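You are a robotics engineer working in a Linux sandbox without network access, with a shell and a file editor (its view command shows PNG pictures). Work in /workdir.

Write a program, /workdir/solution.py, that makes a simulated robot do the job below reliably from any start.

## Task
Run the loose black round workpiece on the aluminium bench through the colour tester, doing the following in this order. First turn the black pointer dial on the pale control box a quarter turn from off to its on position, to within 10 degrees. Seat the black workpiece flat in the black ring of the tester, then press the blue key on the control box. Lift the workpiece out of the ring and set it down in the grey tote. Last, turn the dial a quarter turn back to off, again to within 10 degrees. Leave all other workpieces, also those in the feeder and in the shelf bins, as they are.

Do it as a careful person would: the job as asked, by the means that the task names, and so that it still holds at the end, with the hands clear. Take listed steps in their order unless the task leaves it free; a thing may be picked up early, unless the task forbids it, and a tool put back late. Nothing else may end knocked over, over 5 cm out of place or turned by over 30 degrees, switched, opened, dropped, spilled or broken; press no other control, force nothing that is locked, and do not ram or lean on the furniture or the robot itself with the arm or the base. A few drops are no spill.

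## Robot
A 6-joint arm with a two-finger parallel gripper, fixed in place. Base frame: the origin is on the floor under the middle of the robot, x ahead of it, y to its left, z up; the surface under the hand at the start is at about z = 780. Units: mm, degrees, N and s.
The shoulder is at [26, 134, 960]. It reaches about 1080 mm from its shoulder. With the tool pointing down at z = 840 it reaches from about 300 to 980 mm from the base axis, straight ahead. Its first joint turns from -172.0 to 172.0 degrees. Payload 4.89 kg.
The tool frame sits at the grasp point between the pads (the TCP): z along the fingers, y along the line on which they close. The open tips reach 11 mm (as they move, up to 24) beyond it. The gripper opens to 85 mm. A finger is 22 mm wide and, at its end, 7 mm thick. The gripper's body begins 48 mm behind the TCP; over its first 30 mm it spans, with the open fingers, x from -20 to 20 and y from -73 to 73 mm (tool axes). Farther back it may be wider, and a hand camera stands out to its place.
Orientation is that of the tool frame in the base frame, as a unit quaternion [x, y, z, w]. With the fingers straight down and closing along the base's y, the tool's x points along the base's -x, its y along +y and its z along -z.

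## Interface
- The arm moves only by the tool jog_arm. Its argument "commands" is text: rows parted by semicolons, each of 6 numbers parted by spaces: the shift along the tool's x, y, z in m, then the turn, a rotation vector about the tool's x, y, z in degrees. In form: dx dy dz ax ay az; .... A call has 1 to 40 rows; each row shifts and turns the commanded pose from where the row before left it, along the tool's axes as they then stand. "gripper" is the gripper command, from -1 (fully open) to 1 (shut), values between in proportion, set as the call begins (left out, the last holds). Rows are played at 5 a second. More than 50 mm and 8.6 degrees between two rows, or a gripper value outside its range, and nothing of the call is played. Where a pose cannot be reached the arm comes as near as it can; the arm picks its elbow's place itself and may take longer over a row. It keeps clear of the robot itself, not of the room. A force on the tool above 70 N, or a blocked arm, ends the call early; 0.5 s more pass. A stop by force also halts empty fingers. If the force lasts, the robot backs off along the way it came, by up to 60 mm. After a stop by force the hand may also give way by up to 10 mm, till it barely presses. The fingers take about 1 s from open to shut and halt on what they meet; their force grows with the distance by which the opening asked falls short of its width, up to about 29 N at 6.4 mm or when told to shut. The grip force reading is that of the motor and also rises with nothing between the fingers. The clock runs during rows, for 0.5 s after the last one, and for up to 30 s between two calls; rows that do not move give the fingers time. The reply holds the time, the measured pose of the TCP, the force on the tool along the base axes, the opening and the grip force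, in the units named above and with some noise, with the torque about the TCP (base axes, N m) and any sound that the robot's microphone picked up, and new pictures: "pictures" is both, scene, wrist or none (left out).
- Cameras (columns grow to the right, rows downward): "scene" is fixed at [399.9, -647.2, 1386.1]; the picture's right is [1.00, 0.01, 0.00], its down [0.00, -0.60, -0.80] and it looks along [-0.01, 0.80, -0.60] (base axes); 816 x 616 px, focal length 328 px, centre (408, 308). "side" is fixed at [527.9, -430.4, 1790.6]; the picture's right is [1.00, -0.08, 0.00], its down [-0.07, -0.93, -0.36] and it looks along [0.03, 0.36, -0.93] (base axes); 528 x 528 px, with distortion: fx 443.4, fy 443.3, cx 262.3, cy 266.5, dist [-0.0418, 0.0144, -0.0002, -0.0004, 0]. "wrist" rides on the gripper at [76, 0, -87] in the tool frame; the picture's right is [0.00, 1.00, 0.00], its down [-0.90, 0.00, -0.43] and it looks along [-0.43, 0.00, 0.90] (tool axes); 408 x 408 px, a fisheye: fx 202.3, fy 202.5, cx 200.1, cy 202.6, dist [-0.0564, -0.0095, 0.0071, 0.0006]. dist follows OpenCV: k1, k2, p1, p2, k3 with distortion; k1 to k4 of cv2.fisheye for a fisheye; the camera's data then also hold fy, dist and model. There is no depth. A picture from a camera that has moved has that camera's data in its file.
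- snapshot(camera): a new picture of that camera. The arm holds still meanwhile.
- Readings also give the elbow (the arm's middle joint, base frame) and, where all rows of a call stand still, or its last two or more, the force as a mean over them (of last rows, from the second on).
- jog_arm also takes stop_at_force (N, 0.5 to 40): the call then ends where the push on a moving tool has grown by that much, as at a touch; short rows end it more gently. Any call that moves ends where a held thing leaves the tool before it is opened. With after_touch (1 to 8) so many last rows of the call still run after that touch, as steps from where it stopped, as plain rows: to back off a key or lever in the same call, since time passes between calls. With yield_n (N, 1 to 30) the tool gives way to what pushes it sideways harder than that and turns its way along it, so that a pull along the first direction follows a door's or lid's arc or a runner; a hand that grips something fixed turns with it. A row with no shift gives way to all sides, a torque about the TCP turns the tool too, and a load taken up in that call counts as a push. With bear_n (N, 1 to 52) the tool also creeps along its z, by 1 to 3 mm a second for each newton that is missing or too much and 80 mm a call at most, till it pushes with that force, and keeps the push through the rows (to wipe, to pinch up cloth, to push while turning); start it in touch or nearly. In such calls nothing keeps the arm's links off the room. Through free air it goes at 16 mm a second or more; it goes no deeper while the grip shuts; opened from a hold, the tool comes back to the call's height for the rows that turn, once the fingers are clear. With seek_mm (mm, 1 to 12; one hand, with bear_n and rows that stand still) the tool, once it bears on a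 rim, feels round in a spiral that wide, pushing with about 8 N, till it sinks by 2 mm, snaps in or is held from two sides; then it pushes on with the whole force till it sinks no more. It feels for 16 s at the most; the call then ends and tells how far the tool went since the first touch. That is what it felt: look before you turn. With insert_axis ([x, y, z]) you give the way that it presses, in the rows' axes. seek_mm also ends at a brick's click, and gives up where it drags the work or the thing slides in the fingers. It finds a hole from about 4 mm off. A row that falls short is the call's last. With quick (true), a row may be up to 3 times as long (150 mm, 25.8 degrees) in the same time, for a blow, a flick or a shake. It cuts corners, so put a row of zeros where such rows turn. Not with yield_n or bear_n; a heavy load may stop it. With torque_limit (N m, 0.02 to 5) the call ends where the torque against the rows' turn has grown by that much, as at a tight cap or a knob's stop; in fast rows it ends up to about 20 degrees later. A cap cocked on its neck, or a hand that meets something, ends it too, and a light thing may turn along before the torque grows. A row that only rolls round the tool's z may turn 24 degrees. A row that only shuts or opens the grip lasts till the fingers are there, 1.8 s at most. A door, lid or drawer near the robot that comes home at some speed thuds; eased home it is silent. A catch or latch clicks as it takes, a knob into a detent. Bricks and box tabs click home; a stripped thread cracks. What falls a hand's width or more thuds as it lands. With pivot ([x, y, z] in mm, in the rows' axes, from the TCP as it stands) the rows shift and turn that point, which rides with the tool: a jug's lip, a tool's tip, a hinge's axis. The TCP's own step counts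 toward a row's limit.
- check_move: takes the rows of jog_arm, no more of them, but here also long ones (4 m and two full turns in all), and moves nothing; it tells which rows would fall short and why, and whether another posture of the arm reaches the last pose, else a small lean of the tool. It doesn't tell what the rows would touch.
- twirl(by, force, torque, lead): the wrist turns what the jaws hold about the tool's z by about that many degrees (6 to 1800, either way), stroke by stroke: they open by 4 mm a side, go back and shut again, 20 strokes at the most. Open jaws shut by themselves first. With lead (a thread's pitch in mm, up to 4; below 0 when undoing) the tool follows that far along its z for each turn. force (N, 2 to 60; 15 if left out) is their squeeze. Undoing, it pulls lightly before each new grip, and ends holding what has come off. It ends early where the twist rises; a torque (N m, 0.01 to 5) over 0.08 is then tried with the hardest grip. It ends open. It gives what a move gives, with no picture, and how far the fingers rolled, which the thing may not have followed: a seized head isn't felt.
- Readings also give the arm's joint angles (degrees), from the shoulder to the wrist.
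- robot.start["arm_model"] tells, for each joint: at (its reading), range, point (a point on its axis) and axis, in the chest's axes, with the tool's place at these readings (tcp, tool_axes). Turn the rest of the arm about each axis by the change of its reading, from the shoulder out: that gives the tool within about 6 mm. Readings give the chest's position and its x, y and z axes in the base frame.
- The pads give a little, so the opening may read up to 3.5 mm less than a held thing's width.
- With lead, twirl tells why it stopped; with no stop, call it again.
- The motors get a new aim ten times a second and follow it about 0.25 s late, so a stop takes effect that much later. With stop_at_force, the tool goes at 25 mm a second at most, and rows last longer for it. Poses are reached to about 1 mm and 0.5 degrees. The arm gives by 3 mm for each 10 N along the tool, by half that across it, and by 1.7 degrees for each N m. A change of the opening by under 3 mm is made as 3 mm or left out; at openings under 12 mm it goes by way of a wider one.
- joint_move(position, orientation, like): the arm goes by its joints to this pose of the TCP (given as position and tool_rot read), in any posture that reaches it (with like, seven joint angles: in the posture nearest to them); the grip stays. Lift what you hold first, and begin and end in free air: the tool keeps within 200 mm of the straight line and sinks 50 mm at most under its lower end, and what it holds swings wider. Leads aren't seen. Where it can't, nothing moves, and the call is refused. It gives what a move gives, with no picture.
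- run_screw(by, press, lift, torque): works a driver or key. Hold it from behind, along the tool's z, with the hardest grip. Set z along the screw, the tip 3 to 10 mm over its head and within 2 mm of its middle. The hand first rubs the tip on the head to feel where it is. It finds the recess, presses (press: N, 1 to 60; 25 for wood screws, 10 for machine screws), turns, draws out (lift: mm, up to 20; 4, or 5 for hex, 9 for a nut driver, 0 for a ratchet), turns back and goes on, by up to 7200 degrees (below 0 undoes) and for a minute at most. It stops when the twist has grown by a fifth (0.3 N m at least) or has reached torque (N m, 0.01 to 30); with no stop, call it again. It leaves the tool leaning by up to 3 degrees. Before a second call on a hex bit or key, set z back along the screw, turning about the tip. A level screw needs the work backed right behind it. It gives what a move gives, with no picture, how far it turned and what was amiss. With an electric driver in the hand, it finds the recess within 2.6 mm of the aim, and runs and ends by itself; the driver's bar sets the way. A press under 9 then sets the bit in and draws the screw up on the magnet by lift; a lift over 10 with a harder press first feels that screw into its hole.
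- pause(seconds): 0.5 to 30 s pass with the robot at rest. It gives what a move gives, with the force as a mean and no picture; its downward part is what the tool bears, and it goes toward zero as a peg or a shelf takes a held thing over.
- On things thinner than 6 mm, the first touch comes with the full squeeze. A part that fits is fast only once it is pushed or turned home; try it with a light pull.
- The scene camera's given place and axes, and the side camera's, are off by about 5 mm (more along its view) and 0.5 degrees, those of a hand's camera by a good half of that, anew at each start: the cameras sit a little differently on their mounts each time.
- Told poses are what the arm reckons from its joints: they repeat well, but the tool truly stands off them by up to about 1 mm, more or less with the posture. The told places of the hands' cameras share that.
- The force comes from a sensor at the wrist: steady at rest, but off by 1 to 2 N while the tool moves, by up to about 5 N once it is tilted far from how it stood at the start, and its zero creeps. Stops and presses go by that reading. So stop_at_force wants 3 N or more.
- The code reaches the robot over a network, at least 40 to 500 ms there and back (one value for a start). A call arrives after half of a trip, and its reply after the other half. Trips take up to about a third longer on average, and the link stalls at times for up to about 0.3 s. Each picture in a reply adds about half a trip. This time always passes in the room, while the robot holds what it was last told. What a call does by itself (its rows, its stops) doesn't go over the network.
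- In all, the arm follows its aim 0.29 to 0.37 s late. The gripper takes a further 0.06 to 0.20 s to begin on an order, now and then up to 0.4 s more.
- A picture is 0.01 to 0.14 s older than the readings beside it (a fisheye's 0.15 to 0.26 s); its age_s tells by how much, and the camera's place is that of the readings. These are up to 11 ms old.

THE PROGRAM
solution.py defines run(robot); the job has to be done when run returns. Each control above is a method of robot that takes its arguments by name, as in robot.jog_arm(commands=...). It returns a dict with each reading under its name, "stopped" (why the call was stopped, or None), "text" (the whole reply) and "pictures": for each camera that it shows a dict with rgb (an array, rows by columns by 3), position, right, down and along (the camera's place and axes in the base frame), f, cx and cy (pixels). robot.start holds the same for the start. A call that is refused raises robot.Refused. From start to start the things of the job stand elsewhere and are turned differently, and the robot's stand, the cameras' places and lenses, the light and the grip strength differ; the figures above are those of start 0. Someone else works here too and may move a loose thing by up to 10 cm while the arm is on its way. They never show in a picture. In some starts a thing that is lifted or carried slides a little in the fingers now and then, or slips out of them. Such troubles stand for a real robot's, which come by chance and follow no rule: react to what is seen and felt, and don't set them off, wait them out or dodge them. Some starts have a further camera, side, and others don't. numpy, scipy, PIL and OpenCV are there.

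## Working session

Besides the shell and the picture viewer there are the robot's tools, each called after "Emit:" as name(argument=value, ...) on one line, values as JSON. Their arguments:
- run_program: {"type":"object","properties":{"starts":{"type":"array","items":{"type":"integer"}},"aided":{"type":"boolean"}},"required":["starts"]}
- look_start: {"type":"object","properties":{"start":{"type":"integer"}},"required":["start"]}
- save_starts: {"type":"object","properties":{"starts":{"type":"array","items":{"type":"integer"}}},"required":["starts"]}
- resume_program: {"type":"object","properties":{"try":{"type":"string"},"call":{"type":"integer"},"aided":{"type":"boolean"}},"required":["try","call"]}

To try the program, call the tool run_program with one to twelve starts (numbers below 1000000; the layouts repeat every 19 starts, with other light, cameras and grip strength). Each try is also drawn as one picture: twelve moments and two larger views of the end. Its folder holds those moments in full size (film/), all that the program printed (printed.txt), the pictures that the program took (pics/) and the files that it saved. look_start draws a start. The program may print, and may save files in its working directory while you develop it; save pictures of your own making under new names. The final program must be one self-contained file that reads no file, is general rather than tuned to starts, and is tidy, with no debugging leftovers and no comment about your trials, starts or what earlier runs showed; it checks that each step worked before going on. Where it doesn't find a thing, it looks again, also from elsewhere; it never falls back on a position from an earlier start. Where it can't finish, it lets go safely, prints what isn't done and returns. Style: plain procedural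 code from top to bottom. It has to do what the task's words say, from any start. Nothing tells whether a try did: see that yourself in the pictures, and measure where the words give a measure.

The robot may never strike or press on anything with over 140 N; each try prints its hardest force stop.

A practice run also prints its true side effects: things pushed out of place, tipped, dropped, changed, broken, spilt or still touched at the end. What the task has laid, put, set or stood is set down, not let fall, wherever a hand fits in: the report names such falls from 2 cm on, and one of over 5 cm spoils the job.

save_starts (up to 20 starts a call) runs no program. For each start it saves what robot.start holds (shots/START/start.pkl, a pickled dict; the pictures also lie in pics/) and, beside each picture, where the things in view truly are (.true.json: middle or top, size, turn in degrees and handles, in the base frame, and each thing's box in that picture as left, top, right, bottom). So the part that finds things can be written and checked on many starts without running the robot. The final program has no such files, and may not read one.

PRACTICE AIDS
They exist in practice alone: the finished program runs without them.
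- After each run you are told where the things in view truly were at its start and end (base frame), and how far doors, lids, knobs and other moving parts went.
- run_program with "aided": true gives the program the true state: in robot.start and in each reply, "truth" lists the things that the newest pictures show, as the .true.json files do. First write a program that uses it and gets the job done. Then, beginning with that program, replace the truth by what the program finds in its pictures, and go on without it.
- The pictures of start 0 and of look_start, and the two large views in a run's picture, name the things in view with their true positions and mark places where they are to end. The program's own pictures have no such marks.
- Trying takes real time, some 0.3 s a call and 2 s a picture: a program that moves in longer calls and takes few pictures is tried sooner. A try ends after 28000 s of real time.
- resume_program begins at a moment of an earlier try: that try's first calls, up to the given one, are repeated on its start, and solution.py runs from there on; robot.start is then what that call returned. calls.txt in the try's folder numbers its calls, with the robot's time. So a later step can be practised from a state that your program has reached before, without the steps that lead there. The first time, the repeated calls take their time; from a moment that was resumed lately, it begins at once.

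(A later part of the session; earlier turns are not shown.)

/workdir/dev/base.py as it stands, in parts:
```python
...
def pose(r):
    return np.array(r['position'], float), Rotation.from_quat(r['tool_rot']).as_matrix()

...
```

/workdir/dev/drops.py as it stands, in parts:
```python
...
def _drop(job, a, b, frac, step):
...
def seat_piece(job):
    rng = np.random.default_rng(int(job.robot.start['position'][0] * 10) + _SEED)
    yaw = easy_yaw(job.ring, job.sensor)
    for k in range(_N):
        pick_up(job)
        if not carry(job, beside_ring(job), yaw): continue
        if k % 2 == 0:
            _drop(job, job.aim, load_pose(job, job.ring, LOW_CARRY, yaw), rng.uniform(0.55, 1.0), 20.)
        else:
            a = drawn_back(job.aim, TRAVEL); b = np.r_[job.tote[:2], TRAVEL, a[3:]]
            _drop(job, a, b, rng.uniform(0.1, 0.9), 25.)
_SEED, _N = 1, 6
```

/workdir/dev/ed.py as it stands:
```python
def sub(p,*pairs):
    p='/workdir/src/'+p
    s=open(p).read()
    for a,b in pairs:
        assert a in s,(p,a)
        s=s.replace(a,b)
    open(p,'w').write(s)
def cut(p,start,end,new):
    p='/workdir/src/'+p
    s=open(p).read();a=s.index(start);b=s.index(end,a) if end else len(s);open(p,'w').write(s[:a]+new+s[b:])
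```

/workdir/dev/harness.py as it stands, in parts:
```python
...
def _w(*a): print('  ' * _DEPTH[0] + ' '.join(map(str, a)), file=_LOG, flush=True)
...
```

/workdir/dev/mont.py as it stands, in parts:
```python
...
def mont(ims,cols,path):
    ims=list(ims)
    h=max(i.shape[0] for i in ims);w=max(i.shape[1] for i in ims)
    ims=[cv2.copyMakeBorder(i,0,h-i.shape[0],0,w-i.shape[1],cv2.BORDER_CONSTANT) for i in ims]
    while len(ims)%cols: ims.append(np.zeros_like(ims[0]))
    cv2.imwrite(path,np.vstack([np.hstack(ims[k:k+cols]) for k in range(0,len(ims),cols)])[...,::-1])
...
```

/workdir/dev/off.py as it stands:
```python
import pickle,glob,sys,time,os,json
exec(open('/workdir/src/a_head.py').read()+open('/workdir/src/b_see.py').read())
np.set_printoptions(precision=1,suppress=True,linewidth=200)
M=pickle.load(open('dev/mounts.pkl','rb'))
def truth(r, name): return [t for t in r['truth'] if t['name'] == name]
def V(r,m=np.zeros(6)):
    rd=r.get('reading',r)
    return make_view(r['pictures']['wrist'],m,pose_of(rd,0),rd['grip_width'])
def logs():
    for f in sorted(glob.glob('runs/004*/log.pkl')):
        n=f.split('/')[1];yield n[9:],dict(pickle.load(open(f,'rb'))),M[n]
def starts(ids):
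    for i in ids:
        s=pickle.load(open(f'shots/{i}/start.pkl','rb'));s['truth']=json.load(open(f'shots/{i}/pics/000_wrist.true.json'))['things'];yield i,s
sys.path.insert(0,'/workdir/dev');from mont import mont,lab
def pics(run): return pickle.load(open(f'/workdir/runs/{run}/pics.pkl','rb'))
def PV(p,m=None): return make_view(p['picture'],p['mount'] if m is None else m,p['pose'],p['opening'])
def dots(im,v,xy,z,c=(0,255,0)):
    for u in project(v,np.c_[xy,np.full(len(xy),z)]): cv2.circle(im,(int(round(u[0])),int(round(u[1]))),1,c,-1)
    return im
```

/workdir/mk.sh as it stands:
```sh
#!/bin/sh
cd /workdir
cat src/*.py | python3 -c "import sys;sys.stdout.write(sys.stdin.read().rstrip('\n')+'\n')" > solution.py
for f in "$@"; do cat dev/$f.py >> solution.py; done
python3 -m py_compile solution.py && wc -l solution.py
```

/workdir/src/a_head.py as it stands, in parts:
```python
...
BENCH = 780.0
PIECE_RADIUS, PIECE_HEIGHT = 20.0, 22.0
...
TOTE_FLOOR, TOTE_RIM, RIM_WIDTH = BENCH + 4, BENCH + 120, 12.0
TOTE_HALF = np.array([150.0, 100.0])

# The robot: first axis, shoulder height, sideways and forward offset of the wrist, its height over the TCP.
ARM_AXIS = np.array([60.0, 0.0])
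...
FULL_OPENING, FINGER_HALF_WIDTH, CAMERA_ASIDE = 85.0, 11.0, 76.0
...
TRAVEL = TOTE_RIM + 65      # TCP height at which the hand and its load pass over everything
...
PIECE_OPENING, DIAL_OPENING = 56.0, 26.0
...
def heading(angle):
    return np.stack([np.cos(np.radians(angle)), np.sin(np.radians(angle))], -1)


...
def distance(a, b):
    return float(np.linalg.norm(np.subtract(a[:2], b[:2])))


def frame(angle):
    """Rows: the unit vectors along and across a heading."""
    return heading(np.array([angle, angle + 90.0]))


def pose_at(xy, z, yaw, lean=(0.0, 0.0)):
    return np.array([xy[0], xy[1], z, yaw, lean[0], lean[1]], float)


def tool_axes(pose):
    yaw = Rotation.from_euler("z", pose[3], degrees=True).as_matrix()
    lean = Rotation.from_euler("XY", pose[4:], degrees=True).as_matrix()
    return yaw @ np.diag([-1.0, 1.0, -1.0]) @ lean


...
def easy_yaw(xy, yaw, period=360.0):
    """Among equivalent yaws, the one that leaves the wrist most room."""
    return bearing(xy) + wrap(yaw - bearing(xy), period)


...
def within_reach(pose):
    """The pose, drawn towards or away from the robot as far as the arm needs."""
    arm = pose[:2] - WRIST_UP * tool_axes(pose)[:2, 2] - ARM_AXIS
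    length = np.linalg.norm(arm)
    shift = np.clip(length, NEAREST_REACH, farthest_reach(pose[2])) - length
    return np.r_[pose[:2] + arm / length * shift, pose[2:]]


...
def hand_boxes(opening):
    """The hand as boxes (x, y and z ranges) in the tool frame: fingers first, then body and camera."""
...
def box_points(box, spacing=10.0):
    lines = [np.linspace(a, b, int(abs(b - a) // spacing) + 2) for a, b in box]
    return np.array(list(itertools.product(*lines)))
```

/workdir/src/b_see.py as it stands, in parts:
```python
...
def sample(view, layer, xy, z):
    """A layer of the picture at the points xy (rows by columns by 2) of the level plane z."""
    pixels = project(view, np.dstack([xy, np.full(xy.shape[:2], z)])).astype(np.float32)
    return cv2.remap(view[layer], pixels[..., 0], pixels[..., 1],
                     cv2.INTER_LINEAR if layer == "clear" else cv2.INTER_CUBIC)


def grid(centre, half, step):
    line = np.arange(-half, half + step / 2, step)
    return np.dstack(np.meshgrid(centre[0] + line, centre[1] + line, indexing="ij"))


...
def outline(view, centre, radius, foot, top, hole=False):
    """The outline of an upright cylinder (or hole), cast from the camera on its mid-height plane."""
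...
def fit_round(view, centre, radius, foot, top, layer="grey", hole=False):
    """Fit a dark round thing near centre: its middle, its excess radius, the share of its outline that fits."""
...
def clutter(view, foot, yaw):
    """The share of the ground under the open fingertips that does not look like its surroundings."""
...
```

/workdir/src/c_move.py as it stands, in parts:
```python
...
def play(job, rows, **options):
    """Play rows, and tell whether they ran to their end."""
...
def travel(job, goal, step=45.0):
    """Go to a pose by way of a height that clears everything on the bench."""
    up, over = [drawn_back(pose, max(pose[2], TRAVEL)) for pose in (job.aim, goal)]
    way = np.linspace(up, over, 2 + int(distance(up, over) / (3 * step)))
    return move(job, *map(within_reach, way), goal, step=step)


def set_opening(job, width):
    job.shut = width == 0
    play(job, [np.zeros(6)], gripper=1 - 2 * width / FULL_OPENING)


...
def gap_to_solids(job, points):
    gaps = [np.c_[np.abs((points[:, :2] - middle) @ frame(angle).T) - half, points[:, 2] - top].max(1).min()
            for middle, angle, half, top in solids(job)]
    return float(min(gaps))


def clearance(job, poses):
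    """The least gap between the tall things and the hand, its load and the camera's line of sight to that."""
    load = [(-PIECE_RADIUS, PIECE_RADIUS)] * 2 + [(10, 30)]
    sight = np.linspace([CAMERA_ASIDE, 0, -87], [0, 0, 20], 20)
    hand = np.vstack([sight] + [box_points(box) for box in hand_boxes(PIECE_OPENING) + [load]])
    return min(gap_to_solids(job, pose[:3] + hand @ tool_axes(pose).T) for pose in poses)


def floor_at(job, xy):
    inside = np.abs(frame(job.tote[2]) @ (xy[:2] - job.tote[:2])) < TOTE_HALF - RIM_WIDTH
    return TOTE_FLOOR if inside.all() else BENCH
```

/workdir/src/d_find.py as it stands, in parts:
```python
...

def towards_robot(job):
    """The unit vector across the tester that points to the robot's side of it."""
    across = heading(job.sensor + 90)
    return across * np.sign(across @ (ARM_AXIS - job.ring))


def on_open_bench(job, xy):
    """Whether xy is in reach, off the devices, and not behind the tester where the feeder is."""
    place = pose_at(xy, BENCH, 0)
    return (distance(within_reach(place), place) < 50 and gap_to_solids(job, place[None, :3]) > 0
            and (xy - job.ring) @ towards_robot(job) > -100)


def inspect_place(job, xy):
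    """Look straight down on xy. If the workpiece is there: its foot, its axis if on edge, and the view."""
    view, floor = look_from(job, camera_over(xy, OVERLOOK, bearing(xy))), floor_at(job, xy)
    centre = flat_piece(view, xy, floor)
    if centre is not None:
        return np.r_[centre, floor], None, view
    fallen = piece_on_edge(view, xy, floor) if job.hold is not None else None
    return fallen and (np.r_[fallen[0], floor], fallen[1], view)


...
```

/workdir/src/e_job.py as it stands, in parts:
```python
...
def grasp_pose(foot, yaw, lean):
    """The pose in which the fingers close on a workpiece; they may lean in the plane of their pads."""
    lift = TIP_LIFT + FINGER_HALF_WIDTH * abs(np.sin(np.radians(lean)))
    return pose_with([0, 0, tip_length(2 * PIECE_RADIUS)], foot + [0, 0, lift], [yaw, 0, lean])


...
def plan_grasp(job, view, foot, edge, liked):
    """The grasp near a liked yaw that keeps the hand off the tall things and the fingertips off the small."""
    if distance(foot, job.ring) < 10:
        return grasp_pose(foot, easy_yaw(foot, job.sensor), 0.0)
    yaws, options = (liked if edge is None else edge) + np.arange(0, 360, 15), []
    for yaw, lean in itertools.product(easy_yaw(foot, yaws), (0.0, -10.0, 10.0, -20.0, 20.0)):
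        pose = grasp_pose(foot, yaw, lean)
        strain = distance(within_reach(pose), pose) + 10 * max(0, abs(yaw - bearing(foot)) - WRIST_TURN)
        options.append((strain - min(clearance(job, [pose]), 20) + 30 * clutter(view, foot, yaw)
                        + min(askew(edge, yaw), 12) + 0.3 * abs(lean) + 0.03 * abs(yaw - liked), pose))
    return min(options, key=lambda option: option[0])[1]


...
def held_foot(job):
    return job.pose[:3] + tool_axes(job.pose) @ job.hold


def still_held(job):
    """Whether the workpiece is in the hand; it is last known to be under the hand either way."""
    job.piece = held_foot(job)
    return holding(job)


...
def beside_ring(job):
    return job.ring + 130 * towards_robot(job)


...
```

```bash
cd /workdir && sed -n 146,152p runs/010_start10/calls.txt
```

```text
146 289.9 s jog_arm
147 291.8 s jog_arm
148 293.6 s jog_arm
149 293.7 s snapshot
150 295.6 s jog_arm
151 298.1 s jog_arm
152 298.3 s snapshot
```

Emit:
resume_program(try="010_start10", call=150, aided=true)

```text
start 10: the program ran to its end; ended at 569 s after 136 calls; force stops 0; side effects: piece black was dropped, not set down; round workpiece was let fall 15 cm into its place; picture: runs/011_start10/film.png
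truly, at the start (base frame, mm): main switch middle [772.0, -318.0, 845.0], turned to 0.0 degrees (shut 0.0, open 90.0); round workpiece middle [447.0, -121.0, 791.0], turned 43.0 degrees; tester nest top [775.0, -110.0, 790.0], turned -90.0 degrees; TEST key middle [770.0, -416.0, 837.0], slid to -0.0 (shut 0.0, open 2.0); crate top [377.0, -365.0, 784.0], turned 71.0 degrees; grey tote middle [377.0, -365.0, 840.0], turned 71.0 degrees; marker cap middle [575.0, -331.0, 789.0], turned -87.0 degrees; marker cap middle [575.0, -369.0, 789.0], turned -93.0 degrees; red ink marker middle [628.0, -328.0, 787.0], turned -87.0 degrees; blue ink marker middle [628.0, -372.0, 787.0], turned -93.0 degrees; pen test card middle [628.0, -170.0, 780.0], turned -88.0 degrees; sponge middle [620.0, -460.0, 796.0]; FEED key middle [770.0, -375.0, 837.0], slid to -0.0 (shut 0.0, open 2.0)
truly, at the end (base frame, mm): main switch middle [772.0, -318.0, 845.0], turned to 0.0 degrees (shut 0.0, open 90.0); round workpiece middle [509.0, -233.0, 800.0], turned -72.0 degrees; tester nest top [775.0, -110.0, 790.0], turned -90.0 degrees; TEST key middle [770.0, -416.0, 837.0], slid to -0.0 (shut 0.0, open 2.0); crate top [377.0, -365.0, 784.0], turned 71.0 degrees; FEED key middle [770.0, -375.0, 837.0], slid to -0.0 (shut 0.0, open 2.0); emergency stop button middle [775.0, -468.0, 859.0], slid to 0.0 (shut 0.0, open 6.0); round workpiece middle [930.0, -210.0, 856.0], turned -10.0 degrees; feeder pusher middle [930.0, -287.0, 812.0], slid to 0.0 (shut 0.0, open 75.0); round workpiece middle [930.0, -210.0, 834.0], turned -50.0 degrees; red ink marker middle [628.0, -328.0, 787.0], turned -87.0 degrees; blue ink marker middle [628.0, -372.0, 787.0], turned -93.0 degrees; marker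 cap middle [575.0, -331.0, 789.0], turned -87.0 degrees; sponge middle [620.0, -460.0, 796.0]; marker cap middle [575.0, -369.0, 789.0], turned -93.0 degrees; pen test card middle [629.0, -170.0, 780.0], turned -88.0 degrees
truly, parts that move: main switch turns from 0 (shut) to 90 (open) degrees: 0 at the start, 0 to 90 on the way, 0 at the end; TEST key slides from 0 (shut) to 2 (open) mm: -0 at the start, -0 to -0 on the way, -0 at the end; FEED key slides from 0 (shut) to 2 (open) mm: -0 at the start, -0 to -0 on the way, -0 at the end; emergency stop button slides from 0 (shut) to 6 (open) mm: 0 at the start, 0 to 0 on the way, 0 at the end; feeder pusher slides from 0 (shut) to 75 (open) mm: 0 at the start, 0 to 0 on the way, 0 at the end
Stopped: the workpiece could not be gripped.
Not done: seat the workpiece, press the blue key, set the workpiece in the tote.
```

```bash
cd /workdir && grep -E 'plan_grasp|stopped in|is_dark|reach_round F' runs/011_start10/trace.txt | cut -c1-170; python3 - <<'E'
exec(''.join(open(f'/workdir/src/{f}').read() for f in ('a_head.py','b_see.py','c_move.py','d_find.py','e_job.py')))
np.set_printoptions(precision=1,suppress=True)
job=SimpleNamespace(key=np.array([770.,-416]),axis=90.,ring=np.array([775.,-110]),sensor=-92.,tote=np.array([377.,-365,71]))
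foot=np.array([509.,-233,780])
for yaw in np.arange(18,378,15):
    print(round(easy_yaw(foot,yaw)),[round(clearance(job,[grasp_pose(foot,yaw,lean)]),1) for lean in (0,-10,10,-20,20,-30,30)])
E
```

```text
    plan_grasp view#15 [ 508.3 -233.3  780. ] 18.00 = [ 508.3 -233.3  809.8 -162.     0.     0. ] [0.3s]
      c44 t382 [ 508.5 -233.   919.4 -162.1    0.1    0. ] w 56.4 F [0.3, -0.2, 1.8]  stopped in row 14: the force on the tool changed by as much as was asked; the comman
    < reach_round False
    plan_grasp view#19 [ 508.  -232.8  780. ] 18.00 = [ 508.  -232.8  809.8 -162.     0.     0. ] [0.5s]
      c55 t406 [ 508.3 -233.1  919.4 -161.8   -0.1    0.1] w 56.4 F [0.2, -0.3, 1.0]  stopped in row 14: the force on the tool changed by as much as was asked; the comman
    < reach_round False
    plan_grasp view#23 [ 508.2 -233.6  780. ] 18.00 = [ 508.2 -233.6  809.8 -162.     0.     0. ] [0.4s]
      c66 t429 [ 508.  -233.6  919.4 -161.8   -0.1    0.1] w 56.4 F [0.7, -0.2, 1.3]  stopped in row 14: the force on the tool changed by as much as was asked; the comman
    < reach_round False
    plan_grasp view#27 [ 508.  -233.2  780. ] 18.00 = [ 508.  -233.2  809.8   18.     0.     0. ] [0.4s]
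      c77 t451 [ 508.9 -233.8  919.3   17.9   -0.1   -0. ] w 56.4 F [-0.2, 0.3, 2.2]  stopped in row 14: the force on the tool changed by as much as was asked; the comman
    < reach_round False
    plan_grasp view#31 [ 508.8 -233.3  780. ] 18.00 = [ 508.8 -233.3  809.8 -162.     0.     0. ] [0.4s]
      c88 t473 [ 509.1 -233.2  917.5 -161.8   -0.1   -0. ] w 56.4 F [1.5, 0.5, 1.9]  stopped in row 14: the force on the tool changed by as much as was asked; the command
    < reach_round False
    plan_grasp view#35 [ 508.2 -233.1  780. ] 18.00 = [ 508.2 -233.1  809.8   18.     0.     0. ] [0.5s]
      c99 t495 [ 508.8 -233.5  919.3   17.7   -0.1    0.1] w 56.4 F [0.7, 0.0, 1.7]  stopped in row 14: the force on the tool changed by as much as was asked; the command
    < reach_round False
    plan_grasp view#39 [ 508.3 -233.2  780. ] 18.00 = [ 508.3 -233.2  809.8 -162.     0.     0. ] [0.3s]
      c110 t517 [ 509.1 -233.8  919.2 -161.9   -0.3   -0.1] w 56.4 F [0.4, -0.1, 2.0]  stopped in row 14: the force on the tool changed by as much as was asked; the comma
    < reach_round False
    plan_grasp view#43 [ 508.5 -233.   780. ] 18.00 = [ 508.5 -233.   809.8 -162.     0.     0. ] [0.6s]
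      c121 t541 [ 508.2 -233.   919.4 -162.1   -0.2   -0. ] w 56.4 F [0.4, -0.1, 0.7]  stopped in row 14: the force on the tool changed by as much as was asked; the comma
    < reach_round False
18 [-7.5, -7.9, -7.8, -7.9, -7.7, -8.0, -7.9]
33 [-7.4, -7.8, -7.6, -7.9, -7.8, -8.0, -7.4]
48 [-8.0, -7.9, -8.0, -8.0, -7.9, -8.0, -8.0]
63 [-6.2, -7.9, -7.8, -8.0, -6.9, -8.0, -4.9]
78 [-7.6, -7.9, -7.7, -7.9, -6.9, -8.0, -5.7]
93 [-7.7, -8.0, -8.0, -8.0, -7.9, -7.9, -6.6]
108 [-7.9, -7.9, -8.0, -8.0, -7.9, -7.9, -7.5]
123 [-7.5, -8.0, -7.9, -7.9, -8.0, -8.0, -8.0]
-222 [-8.0, -8.0, -7.9, -8.0, -8.0, -7.9, -8.0]
-207 [-7.7, -7.9, -8.0, -8.0, -8.0, -7.9, -8.0]
-192 [-7.7, -8.0, -8.0, -7.9, -7.8, -7.9, -7.9]
-177 [-7.8, -7.8, -7.9, -7.9, -8.0, -7.5, -8.0]
-162 [-7.6, -7.8, -7.8, -7.7, -7.9, -7.9, -8.0]
-147 [-7.4, -7.6, -7.8, -7.8, -7.9, -7.4, -8.0]
-132 [-7.9, -8.0, -7.9, -7.9, -8.0, -8.0, -8.0]
-117 [-7.1, -4.7, -7.9, -5.1, -8.0, -4.9, -8.0]
-102 [-7.9, -5.5, -8.0, -5.9, -7.9, -5.7, -8.0]
-87 [-7.7, -8.0, -8.0, -7.9, -8.0, -6.6, -7.9]
-72 [-7.9, -8.0, -7.9, -7.9, -8.0, -7.5, -7.9]
-57 [-7.9, -7.9, -8.0, -8.0, -7.9, -8.0, -8.0]
-42 [-8.0, -7.9, -8.0, -8.0, -8.0, -8.0, -7.9]
-27 [-7.7, -8.0, -7.9, -8.0, -8.0, -8.0, -7.9]
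-12 [-7.5, -8.0, -8.0, -7.9, -7.9, -8.0, -7.9]
3 [-7.8, -7.9, -7.8, -8.0, -7.9, -8.0, -7.5]
```

```bash
cd /workdir && cat > /tmp/e.py <<'E'
exec(open('/workdir/dev/ed.py').read())
cut('c_move.py','def clearance','def floor_at','''def clearance(job, poses):
    """The least gap between the tall things and the hand, the camera's line of sight and a held workpiece."""
    load = [[(-PIECE_RADIUS, PIECE_RADIUS)] * 2 + [(10, 30)]] if job.shut else []
    sight = np.linspace([CAMERA_ASIDE, 0, -87], [0, 0, 20], 20)
    hand = np.vstack([sight] + [box_points(box) for box in hand_boxes(PIECE_OPENING) + load])
    return min(gap_to_solids(job, pose[:3] + hand @ tool_axes(pose).T) for pose in poses)


''')
sub('e_job.py',('''        options.append((strain - min(clearance(job, [pose]), 20) + 30 * clutter(view, foot, yaw)
''','''        tightness = np.interp(clearance(job, [pose]), [-10, 2, 20], [100, 18, 0])
        options.append((strain + tightness + 30 * clutter(view, foot, yaw)
'''))
E
python3 /tmp/e.py; ./mk.sh harness edge
```

```text
1024 solution.py
```

Emit:
resume_program(try="010_start10", call=150, aided=true)

```text
start 10: the program ran to its end; ended at 577 s after 146 calls; force stops 0; side effects: piece black was dropped, not set down; round workpiece was let fall 15 cm into its place; picture: runs/012_start10/film.png
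truly, at the start (base frame, mm): main switch middle [772.0, -318.0, 845.0], turned to 0.0 degrees (shut 0.0, open 90.0); round workpiece middle [447.0, -121.0, 791.0], turned 43.0 degrees; tester nest top [775.0, -110.0, 790.0], turned -90.0 degrees; TEST key middle [770.0, -416.0, 837.0], slid to -0.0 (shut 0.0, open 2.0); crate top [377.0, -365.0, 784.0], turned 71.0 degrees; grey tote middle [377.0, -365.0, 840.0], turned 71.0 degrees; marker cap middle [575.0, -331.0, 789.0], turned -87.0 degrees; marker cap middle [575.0, -369.0, 789.0], turned -93.0 degrees; red ink marker middle [628.0, -328.0, 787.0], turned -87.0 degrees; blue ink marker middle [628.0, -372.0, 787.0], turned -93.0 degrees; pen test card middle [628.0, -170.0, 780.0], turned -88.0 degrees; sponge middle [620.0, -460.0, 796.0]; FEED key middle [770.0, -375.0, 837.0], slid to -0.0 (shut 0.0, open 2.0)
truly, at the end (base frame, mm): main switch middle [772.0, -318.0, 845.0], turned to 0.1 degrees (shut 0.0, open 90.0); round workpiece middle [499.0, -249.0, 800.0], turned -27.0 degrees; tester nest top [775.0, -110.0, 790.0], turned -90.0 degrees; TEST key middle [770.0, -416.0, 837.0], slid to -0.0 (shut 0.0, open 2.0); crate top [377.0, -365.0, 784.0], turned 71.0 degrees; FEED key middle [770.0, -375.0, 837.0], slid to -0.0 (shut 0.0, open 2.0); emergency stop button middle [775.0, -468.0, 859.0], slid to 0.0 (shut 0.0, open 6.0); round workpiece middle [930.0, -210.0, 856.0], turned -10.0 degrees; feeder pusher middle [930.0, -287.0, 812.0], slid to 0.0 (shut 0.0, open 75.0); round workpiece middle [930.0, -210.0, 834.0], turned -50.0 degrees; red ink marker middle [628.0, -328.0, 787.0], turned -87.0 degrees; blue ink marker middle [628.0, -372.0, 787.0], turned -93.0 degrees; marker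 cap middle [575.0, -331.0, 789.0], turned -87.0 degrees; sponge middle [620.0, -460.0, 796.0]; marker cap middle [575.0, -369.0, 789.0], turned -93.0 degrees; pen test card middle [629.0, -170.0, 780.0], turned -88.0 degrees
truly, parts that move: main switch turns from 0 (shut) to 90 (open) degrees: 0 at the start, 0 to 89.7 on the way, 0.1 at the end; TEST key slides from 0 (shut) to 2 (open) mm: -0 at the start, -0 to -0 on the way, -0 at the end; FEED key slides from 0 (shut) to 2 (open) mm: -0 at the start, -0 to -0 on the way, -0 at the end; emergency stop button slides from 0 (shut) to 6 (open) mm: 0 at the start, 0 to 0 on the way, 0 at the end; feeder pusher slides from 0 (shut) to 75 (open) mm: 0 at the start, 0 to 0 on the way, 0 at the end; clip handle turns from -1 (shut) to 23 (open) degrees: -1.1 at the start, -1.1 to -1.1 on the way, -1.1 at the end; clip handle turns from -1 (shut) to 23 (open) degrees: -1.1 at the start, -1.1 to -1.1 on the way, -1.1 at the end; clip handle turns from -1 (shut) to 23 (open) degrees: -1.1 at the start, -1.1 to -1.1 on the way, -1.1 at the end
Stopped: the black workpiece was not found.
Not done: seat the workpiece, press the blue key, set the workpiece in the tote.
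```

```bash
cd /workdir && grep -A14 -E 'plan_grasp' runs/012_start10/trace.txt | cut -c1-170 | head -50;  python3 - <<'E'
exec(open('dev/off.py').read())
P=pics('012_start10')
mont([lab(P[i]['picture']['rgb'],i) for i in (15,16,17,18,19,20)],3,'v/m.png')
E
```

```text
    plan_grasp view#14 [ 508.8 -233.2  780. ] 18.00 = [ 512.2 -226.4  812.2 -117.     0.   -20. ] [0.5s]
    > reach_round  [ 512.2 -226.4  812.2 -117.     0.   -20. ] [ 508.8 -233.2  780. ]
      c41 t374 [ 537.4 -177.9  965.5 -117.1   -0.3  -19.9] w 56.4 F [-0.2, -1.0, 1.3]  
      c42 t383 [ 512.4 -226.1  814.9 -117.1   -0.3  -19.9] w 56.4 F [-0.3, -0.3, 1.0]  
      c43 t384 [ 511.9 -227.2  810.9 -117.1   -0.3  -19.9] w 56.4 F [-0.2, -0.4, 1.0]  
      look #15 true piece [509.0, -233.0, 800.0] 90
      is_dark view#15 [ 508.8 -233.2  780. ] 791.00 12.00 = True [0.0s]
    < reach_round True
    c45 t386 [ 512.  -227.1  811.2 -117.1   -0.3  -19.9] w 43.2 F [-0.5, -0.4, 1.3]  
    > lay_aside 
      > carry  [ 644. -106.] -92.00
        c46 t388 [ 517.8 -215.4  848.6 -117.1    0.2  -20. ] w 43.2 F [-0.5, -0.7, 0.5]  
        c47 t389 [ 565.1 -172.2  848.9 -117.1   -0.2  -20.4] w 10.5 F [-0.7, -1.0, 0.9]  stopped in row 4: the held thing left the tool; the commanded pose is now the mea
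      < carry False
    c48 t391 [ 565.4 -172.1  848.7 -117.1   -0.1  -20.3] w 55.9 F [-0.4, -0.9, 0.6]  
```

View /workdir/v/m.png

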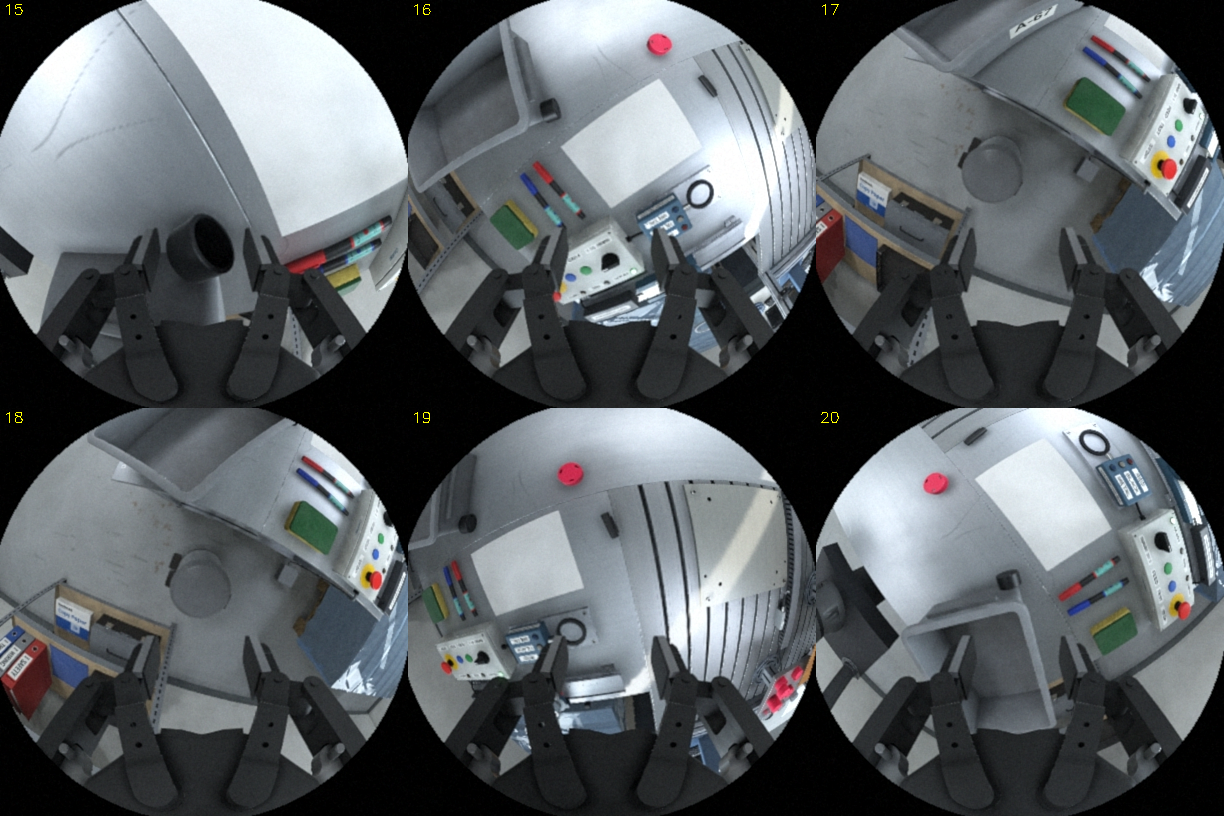

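```bash
cd /workdir && cat > /tmp/e.py <<'E'
exec(open('/workdir/dev/ed.py').read())
cut('d_find.py','def towards_robot','def inspect_place','''def on_open_bench(job, xy):
    """Whether xy is in reach, off the devices and on the free part of the bench, which has no feeder or bin."""
    place, from_key = pose_at(xy, BENCH, 0), frame(job.axis) @ (xy - job.key)
    return (distance(within_reach(place), place) < 50 and gap_to_solids(job, place[None, :3]) > 0
            and (from_key > FREE_BENCH[0]).all() and (from_key < FREE_BENCH[1]).all())


''')
sub('e_job.py',('return job.ring + 130 * towards_robot(job)','return job.ring + 130 * heading(job.axis + 90)'))
sub('a_head.py',('TOTE_HALF = np.array([150.0, 100.0])\n','''TOTE_HALF = np.array([150.0, 100.0])
FREE_BENCH = np.array([[-150.0, -100.0], [830.0, 580.0]])   # corners, from the blue key along and across the box
'''))
E
python3 /tmp/e.py; python3 - <<'E'
s=open('/workdir/dev/drops.py').read()
s=s.replace("if k % 2 == 0:","if k % 3 == 2:").replace("b = np.r_[job.tote[:2], TRAVEL, a[3:]]","b = np.r_[job.tote[:2] + rng.uniform(-70, 70, 2), TRAVEL, a[3:]]").replace("_drop(job, a, b, rng.uniform(0.1, 0.9), 25.)","""travel(job, b)
            if not still_held(job): continue
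            set_opening(job, 56); job.piece = held_foot(job); play(job, [np.zeros(6)] * 4)
            r = job.robot.snapshot(camera='wrist'); t = [t for t in r['truth'] if t['name'] == 'round workpiece']
            _w('DROPPED in tote', job.pose[:3], 'true', [(x['centre'], x.get('tilt')) for x in t[:1]])""")
open('/workdir/dev/drops2.py','w').write(s)
E
./mk.sh harness drops2
```

```text
1048 solution.py
```

Emit:
run_program(starts=[3,8,15], aided=true)

```text
start 3: the program ran to its end; ended at 197 s after 104 calls; force stops 0; side effects: piece black was dropped, not set down; round workpiece was let fall 15 cm into its place; picture: runs/013_start3/film.png
truly, at the start (base frame, mm): main switch middle [822.0, -218.0, 845.0], turned to 0.0 degrees (shut 0.0, open 90.0); round workpiece middle [402.0, 22.0, 791.0], turned 39.0 degrees; tester nest top [825.0, -10.0, 790.0], turned -90.0 degrees; TEST key middle [820.0, -316.0, 837.0], slid to -0.0 (shut 0.0, open 2.0); crate top [445.0, -271.0, 784.0], turned -100.0 degrees; grey tote middle [445.0, -271.0, 840.0], turned -100.0 degrees
truly, at the end (base frame, mm): main switch middle [822.0, -218.0, 845.0], turned to 0.0 degrees (shut 0.0, open 90.0); round workpiece middle [447.0, -244.0, 795.0], turned 27.0 degrees; tester nest top [825.0, -10.0, 790.0], turned -90.0 degrees; TEST key middle [820.0, -316.0, 837.0], slid to -0.0 (shut 0.0, open 2.0); crate top [445.0, -271.0, 784.0], turned -100.0 degrees; pen test card middle [678.0, -70.0, 780.0], turned -88.0 degrees; red ink marker middle [678.0, -228.0, 787.0], turned -87.0 degrees; FEED key middle [820.0, -275.0, 837.0], slid to -0.0 (shut 0.0, open 2.0); marker cap middle [625.0, -231.0, 789.0], turned -87.0 degrees; blue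 ink marker middle [678.0, -272.0, 787.0], turned -93.0 degrees; marker cap middle [625.0, -269.0, 789.0], turned -93.0 degrees; emergency stop button middle [825.0, -368.0, 859.0], slid to 0.0 (shut 0.0, open 6.0); round workpiece middle [980.0, -110.0, 856.0], turned -10.0 degrees; sponge middle [670.0, -360.0, 796.0]; round workpiece middle [980.0, -110.0, 834.0], turned -50.0 degrees; marker cap middle [652.0, 110.0, 787.0], turned -83.0 degrees
truly, parts that move: main switch turns from 0 (shut) to 90 (open) degrees: 0 at the start, 0 to 0 on the way, 0 at the end; TEST key slides from 0 (shut) to 2 (open) mm: -0 at the start, -0 to -0 on the way, -0 at the end; FEED key slides from 0 (shut) to 2 (open) mm: -0 at the start, -0 to -0 on the way, -0 at the end; emergency stop button slides from 0 (shut) to 6 (open) mm: 0 at the start, 0 to 0 on the way, 0 at the end; feeder pusher slides from 0 (shut) to 75 (open) mm: 0 at the start, 0 to 0 on the way, 0 at the end
Stopped: the black workpiece was not found.
Not done: seat the workpiece, press the blue key, set the workpiece in the tote.

start 8: the program ran to its end; ended at 347 s after 134 calls; force stops 0; side effects: piece black was dropped, not set down; round workpiece was let fall 14 cm into its place; picture: runs/013_start8/film.png
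truly, at the start (base frame, mm): main switch middle [822.0, -268.0, 845.0], turned to 0.0 degrees (shut 0.0, open 90.0); round workpiece middle [385.0, 81.0, 791.0], turned 170.0 degrees; tester nest top [825.0, -60.0, 790.0], turned -90.0 degrees; TEST key middle [820.0, -366.0, 837.0], slid to -0.0 (shut 0.0, open 2.0); crate top [430.0, -252.0, 784.0], turned 117.0 degrees; round workpiece middle [500.0, 150.0, 791.0], turned -90.0 degrees; marker cap middle [652.0, 60.0, 787.0], turned -83.0 degrees
truly, at the end (base frame, mm): main switch middle [822.0, -268.0, 845.0], turned to 0.0 degrees (shut 0.0, open 90.0); round workpiece middle [441.0, -271.0, 795.0], turned 150.0 degrees; tester nest top [825.0, -60.0, 790.0], turned -90.0 degrees; TEST key middle [820.0, -366.0, 837.0], slid to -0.0 (shut 0.0, open 2.0); crate top [430.0, -252.0, 784.0], turned 118.0 degrees; grey tote middle [430.0, -252.0, 840.0], turned 118.0 degrees; marker cap middle [625.0, -319.0, 789.0], turned -93.0 degrees; marker cap middle [625.0, -281.0, 789.0], turned -87.0 degrees; sponge middle [670.0, -410.0, 796.0]; blue ink marker middle [678.0, -322.0, 787.0], turned -93.0 degrees; red ink marker middle [678.0, -278.0, 787.0], turned -87.0 degrees; pen test card middle [679.0, -120.0, 780.0], turned -88.0 degrees; FEED key middle [820.0, -325.0, 837.0], slid to -0.0 (shut 0.0, open 2.0); emergency stop button middle [825.0, -418.0, 859.0], slid to 0.0 (shut 0.0, open 6.0)
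truly, parts that move: main switch turns from 0 (shut) to 90 (open) degrees: 0 at the start, 0 to 0 on the way, 0 at the end; TEST key slides from 0 (shut) to 2 (open) mm: -0 at the start, -0 to -0 on the way, -0 at the end; FEED key slides from 0 (shut) to 2 (open) mm: -0 at the start, -0 to -0 on the way, -0 at the end; emergency stop button slides from 0 (shut) to 6 (open) mm: 0 at the start, 0 to 0 on the way, 0 at the end; feeder pusher slides from 0 (shut) to 75 (open) mm: 0 at the start, 0 to 0 on the way, 0 at the end; top bench drawer unit drawer slides from 0 (shut) to 455 (open) mm: 0 at the start, 0 to 0 on the way, 0 at the end

start 15: the program ran to its end; ended at 188 s after 94 calls; force stops 0; side effects: piece black was dropped, not set down; round workpiece was let fall 15 cm into its place; picture: runs/013_start15/film.png
truly, at the start (base frame, mm): main switch middle [772.0, -268.0, 845.0], turned to 0.0 degrees (shut 0.0, open 90.0); round workpiece middle [344.0, 179.0, 791.0], turned 71.0 degrees; tester nest top [775.0, -60.0, 790.0], turned -90.0 degrees; TEST key middle [770.0, -366.0, 837.0], slid to -0.0 (shut 0.0, open 2.0); crate top [367.0, -312.0, 784.0], turned -6.0 degrees; marker cap middle [602.0, 60.0, 787.0], turned -83.0 degrees; round workpiece middle [450.0, 184.0, 791.0], turned -90.0 degrees; pen test card middle [628.0, -120.0, 780.0], turned -88.0 degrees
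truly, at the end (base frame, mm): main switch middle [772.0, -268.0, 845.0], turned to 0.0 degrees (shut 0.0, open 90.0); round workpiece middle [371.0, -259.0, 795.0], turned 72.0 degrees; tester nest top [775.0, -60.0, 790.0], turned -90.0 degrees; TEST key middle [770.0, -366.0, 837.0], slid to -0.0 (shut 0.0, open 2.0); crate top [367.0, -312.0, 784.0], turned -6.0 degrees; red ink marker middle [628.0, -278.0, 787.0], turned -87.0 degrees; marker cap middle [575.0, -281.0, 789.0], turned -87.0 degrees; blue ink marker middle [628.0, -322.0, 787.0], turned -93.0 degrees; FEED key middle [770.0, -325.0, 837.0], slid to -0.0 (shut 0.0, open 2.0); marker cap middle [575.0, -319.0, 789.0], turned -93.0 degrees; emergency stop button middle [775.0, -418.0, 859.0], slid to 0.0 (shut 0.0, open 6.0); sponge middle [620.0, -410.0, 796.0]; pen test card middle [628.0, -120.0, 780.0], turned -88.0 degrees; grey tote middle [367.0, -312.0, 840.0], turned -6.0 degrees; round workpiece middle [930.0, -160.0, 856.0], turned -10.0 degrees; feeder pusher middle [930.0, -237.0, 812.0], slid to 0.0 (shut 0.0, open 75.0)
truly, parts that move: main switch turns from 0 (shut) to 90 (open) degrees: 0 at the start, 0 to 0 on the way, 0 at the end; TEST key slides from 0 (shut) to 2 (open) mm: -0 at the start, -0 to -0 on the way, -0 at the end; FEED key slides from 0 (shut) to 2 (open) mm: -0 at the start, -0 to -0 on the way, -0 at the end; emergency stop button slides from 0 (shut) to 6 (open) mm: 0 at the start, 0 to 0 on the way, 0 at the end; feeder pusher slides from 0 (shut) to 75 (open) mm: 0 at the start, 0 to 0 on the way, 0 at the end; clip handle turns from -1 (shut) to 23 (open) degrees: -1.1 at the start, -1.1 to -1.1 on the way, -1.1 at the end
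Stopped: the black workpiece was not found.
Not done: seat the workpiece, press the blue key, set the workpiece in the tote.
```

```bash
cd /workdir && for s in 3 15; do awk '/DROPPED/{n++} n>=1' runs/013_start$s/trace.txt | grep -E 'DROPPED|find_pieces|flat_piece|is_dark' | sed 's/^ *//' | cut -c1-200 | head -16; done; grep -E 'DROPPED|plan_grasp|stopped in|reach_round F' runs/013_start8/trace.txt | cut -c1-150
```

```text
DROPPED in tote [ 446.1 -244.4  965.2] true [([447.0, -244.0, 795.0], 0)]
find_pieces view#14 = ([ 447.2 -244. ],[ 459.9 -548.8],[ 304.4 -441.4],[ 351.9 -547.3],[ 614.2 -245.4],[ 416.4 -545.8],[ 546.9 -143.8]) [0.4s]
flat_piece view#15 [ 447.2 -244. ] 784.00 = None [0.0s]
flat_piece view#16 [ 304.4 -441.4] 780.00 = None [0.0s]
flat_piece view#17 [ 614.2 -245.4] 780.00 = None [0.0s]
find_pieces view#18 = ([ 448.2 -244.2],[ 182.6 -198.8],[ 460.1 -546.8],[ 395.7 -559.3],[169.1 101.2],[ 281.6 -164.7],[88.9 56.6],[ 418.1 -543.8]) [0.4s]
flat_piece view#19 [ 281.6 -164.7] 780.00 = None [0.0s]
flat_piece view#20 [319.1 -50.3] 780.00 = None [0.0s]
find_pieces view#21 = ([ 446.7 -245.2],[ 436.3 -565.8],[ 299.9 -565.3],[ 172.9 -195.5],[ 547.1 -158. ],[ 153.1 -513.1],[ 471.6 -679.6],[ 288.6 -171.6]) [0.5s]
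flat_piece view#22 [ 547.1 -158. ] 784.00 = None [0.0s]
flat_piece view#23 [ 288.6 -171.6] 780.00 = None [0.0s]
find_pieces view#24 = ([ 447.  -244.3],[ 511.9 -641.5],[1006.9 -279.9],[ 456.7 -645.1],[ 875.  -227.6],[ 419.9 -533.4],[ 292.5 -531.6],[651.1 107.4]) [0.4s]
flat_piece view#25 [651.1 107.4] 780.00 = None [0.0s]
flat_piece view#26 [849.8  -1.1] 780.00 = None [0.0s]
find_pieces view#27 = ([ 445.7 -248.3],[ 872.9 -260.5],[613.6 541.2],[216.3  24.4],[281.8 -12. ],[ 855.5 -303.1],[647.9 110.4],[ 827.7 -167. ]) [0.5s]
flat_piece view#28 [281.8 -12. ] 780.00 = None [0.0s]
DROPPED in tote [ 371.2 -258.   965.1] true [([371.0, -259.0, 795.0], 0)]
find_pieces view#14 = ([ 370.5 -256.5],[ 509.2 -240.2],[ 287.5 -574.4],[ 219.8 -147.1]) [0.4s]
flat_piece view#15 [ 370.5 -256.5] 784.00 = None [0.0s]
flat_piece view#16 [ 219.8 -147.1] 780.00 = None [0.0s]
find_pieces view#17 = ([ 371.9 -256.3],[ 395.2 -576.4],[174.1  79.3],[ 238.8 -155.3],[ 328.2 -588.9],[ 509.5 -245.6],[ 8.7 94.3],[124.5 -45.5]) [0.4s]
flat_piece view#18 [ 238.8 -155.3] 780.00 = None [0.0s]
flat_piece view#19 [ 550.1 -236.5] 780.00 = None [0.0s]
find_pieces view#20 = ([ 368.6 -260.8],[ 164.2 -195.7],[ 810.  -277.2],[ 416.6 -585.5],[ 280.7 -585.5],[ 173.2 -155.5],[ 331.4 -587.5],[ 238.1 -143.4]) [0.5s]
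flat_piece view#21 [ 238.1 -143.4] 780.00 = None [0.0s]
flat_piece view#22 [595.   61.5] 780.00 = None [0.0s]
find_pieces view#23 = ([ 808.1 -114.7],[ 400.9 -556.5],[ 817.6 -280.6],[ 369.1 -267.6],[1006.8   43.5],[ 274.6 -553. ],[ 946.4 -320.7],[ 947.4 -451.1]) [0.5s]
flat_piece view#24 [ 808.1 -114.7] 780.00 = None [0.0s]
flat_piece view#25 [ 369.1 -267.6] 784.00 = None [0.0s]
flat_piece view#26 [584.1  56.7] 780.00 = None [0.0s]
find_pieces view#27 = ([ 925.9 -334.1],[ 809.3 -308.3],[556.3 493.2],[ 573.5 -374.6],[214.5  28.7],[633.2 489.2],[591.8  69. ],[ 778.9 -223.3]) [0.3s]
flat_piece view#28 [ 573.5 -374.6] 780.00 = None [0.0s]
  plan_grasp view#12 [386.   81.5 780. ] None = [386.   81.5 809.8 -91.    0.    0. ] [0.3s]
DROPPED in tote [ 467.8 -319.6  965.4] true [([397.0, -325.0, 795.0], 180)]
  plan_grasp view#15 [ 395.5 -324.9  784. ] None = [ 402.1 -321.2  816.2 -151.     0.   -20. ] [0.5s]
DROPPED in tote [ 395.2 -216.   965.2] true [([412.0, -224.0, 795.0], 180)]
  plan_grasp view#18 [ 412.7 -223.8  784. ] None = [ 412.7 -223.8  813.8 -106.     0.     0. ] [0.5s]
DROPPED at [825.1 -59.3 847.1] true [([748.0, -60.0, 792.0], 180)]
  plan_grasp view#22 [749.4 -59.3 780. ] None = [749.4 -59.3 809.8 -46.    0.    0. ] [0.3s]
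DROPPED in tote [ 409.9 -316.5  964. ] true [([410.0, -317.0, 795.0], 180)]
  plan_grasp view#25 [ 410.3 -314.7  784. ] None = [ 413.7 -312.8  815.3 -151.     0.   -10. ] [0.4s]
DROPPED in tote [ 448.5 -239.3  965. ] true [([449.0, -243.0, 795.0], 180)]
  plan_grasp view#28 [ 450.2 -242.9  784. ] None = [ 448.2 -246.2  815.3 -121.     0.    10. ] [0.4s]
DROPPED at [789.9 -62.3 849.6] true [([715.0, -60.0, 792.0], 180)]
    plan_grasp view#32 [716.2 -59.4 780. ] None = [716.2 -59.4 809.8 -91.    0.    0. ] [0.3s]
    c123 t338 [ 441.1 -269.9  813.4  -62.3    0.     0. ] w 39.2 F [-0.3, -0.3, 1.5]  stopped in row 14: the force on the tool changed by as much as w
```

```bash
cd /workdir && cat > dev/t11.py <<'E'
exec(open('dev/off.py').read())
import re
ims=[];R=[]
for d in sorted(glob.glob('runs/008_*')+glob.glob('runs/009_*')+glob.glob('runs/01[03]_*')):
    P=pics(d[5:])
    for i,x,y,fl in re.findall(r'flat_piece view#(\d+) \[ *([-\d.]+) +([-\d.]+) *\] ([\d.]+)',open(d+'/trace.txt').read()):
        p=P[int(i)];xy=np.array([float(x),float(y)]);v=PV(p);fl=float(fl)
        b=[t for t in p['truth'] if t['name']=='round workpiece' and distance(t['centre'],xy)<25][:1]
        c,ex,sh=fit_round(v,xy,20,fl,fl+22)
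        pts,n=outline(v,c,20,fl,fl+22)
        i_,o_=sample(v,'light',np.array([pts-4*n,pts+4*n]),fl+11)
        i2,o2=sample(v,'light',np.array([pts-2.5*n,pts+2.5*n]),fl+11)
        inside, outside = [sample(v, "light", grid(c, size, size / 15), fl+22) for size in (11., 45.0)]
        kind='F' if not b else 'E' if 45<b[0]['tilt']<135 else 'T'
        R.append((kind,d[5:],i,fl,round(ex,1),round(sh,2),*[round(float(x),2) for x in (np.percentile(o_-i_,25),np.percentile(o2-i2,25),np.percentile(outside,70)-np.percentile(inside,90),np.median(i_))]))
        if d[5:8]=='013' and kind=='T' and fl>783 and len(ims)<8: ims.append(lab(cv2.resize(p['picture']['rgb'][50:180,135:265],None,fx=3,fy=3),d[9:]+'#'+i))
mont(ims,4,'v/m.png')
for r in sorted([r for r in R if r[0]=='T'],key=lambda r:r[6])[:16]: print(*r)
print()
for r in sorted([r for r in R if r[0]=='T'],key=lambda r:r[5])[:5]: print(*r)
print()
for r in sorted([r for r in R if r[0]!='T'],key=lambda r:-r[5])[:14]: print(*r)
E
python3 dev/t11.py
```

```text
T 009_start2 27 780.0 -1.5 0.4 0.03 0.01 0.08 4.89
T 013_start15 15 784.0 0.6 0.86 0.06 0.11 0.79 3.34
T 013_start15 25 784.0 -0.2 0.71 0.16 0.09 0.8 3.23
T 013_start3 15 784.0 0.3 1.0 0.21 0.27 0.57 3.67
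T 008_start15 22 784.0 -0.1 0.99 0.36 0.34 0.72 3.55
T 008_start7 22 784.0 0.0 0.88 0.36 0.3 0.54 3.88
T 008_start12 22 784.0 0.2 0.89 0.38 0.32 0.52 3.53
T 008_start10 22 784.0 -0.1 0.99 0.4 0.43 0.54 3.88
T 008_start9 22 784.0 0.1 0.94 0.43 0.45 0.63 3.74
T 010_start7 39 784.0 0.0 0.9 0.43 0.39 0.6 3.77
T 008_start2 22 784.0 0.1 0.96 0.44 0.37 0.61 3.63
T 008_start8 22 784.0 0.1 1.0 0.44 0.47 0.6 3.7
T 010_start9 36 784.0 0.1 0.96 0.45 0.46 0.62 3.7
T 008_start11 22 784.0 0.2 0.99 0.47 0.42 0.77 3.52
T 008_start17 22 784.0 -0.1 0.96 0.47 0.43 0.66 3.57
T 008_start18 22 784.0 -0.0 0.94 0.48 0.48 0.66 3.72

T 009_start2 27 780.0 -1.5 0.4 0.03 0.01 0.08 4.89
T 013_start8 15 784.0 -0.8 0.6 0.68 0.55 1.27 3.15
T 013_start8 25 784.0 -1.8 0.67 0.64 0.4 1.12 3.2
T 013_start15 25 784.0 -0.2 0.71 0.16 0.09 0.8 3.23
T 013_start8 18 784.0 -0.2 0.76 0.67 0.5 0.96 3.41

F 009_start9 43 780.0 -3.8 0.69 0.04 0.01 0.2 4.51
E 010_start10 64 780.0 -1.2 0.65 0.1 0.06 0.24 4.28
E 010_start10 82 780.0 -7.5 0.65 0.04 0.01 0.67 4.68
F 009_start7 27 780.0 -2.6 0.57 0.08 0.05 0.21 4.72
F 010_start10 74 780.0 0.4 0.57 0.08 0.04 0.63 4.55
F 013_start15 22 780.0 -0.6 0.57 0.09 0.06 0.26 4.71
F 009_start2 23 780.0 2.0 0.56 0.07 0.03 0.56 4.54
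F 009_start2 24 784.0 2.4 0.56 0.03 0.01 0.43 4.26
E 009_start7 16 780.0 -1.6 0.56 0.1 0.06 0.67 4.74
F 009_start7 26 780.0 -2.4 0.56 0.03 0.01 0.21 4.77
F 010_start10 23 780.0 -3.6 0.56 -0.01 -0.02 0.02 4.81
E 010_start10 25 780.0 -7.1 0.56 0.02 0.0 0.71 4.8
F 013_start15 21 780.0 -6.2 0.56 -0.04 -0.02 0.34 4.27
F 013_start15 39 780.0 -5.3 0.56 0.04 0.02 0.24 4.5
```

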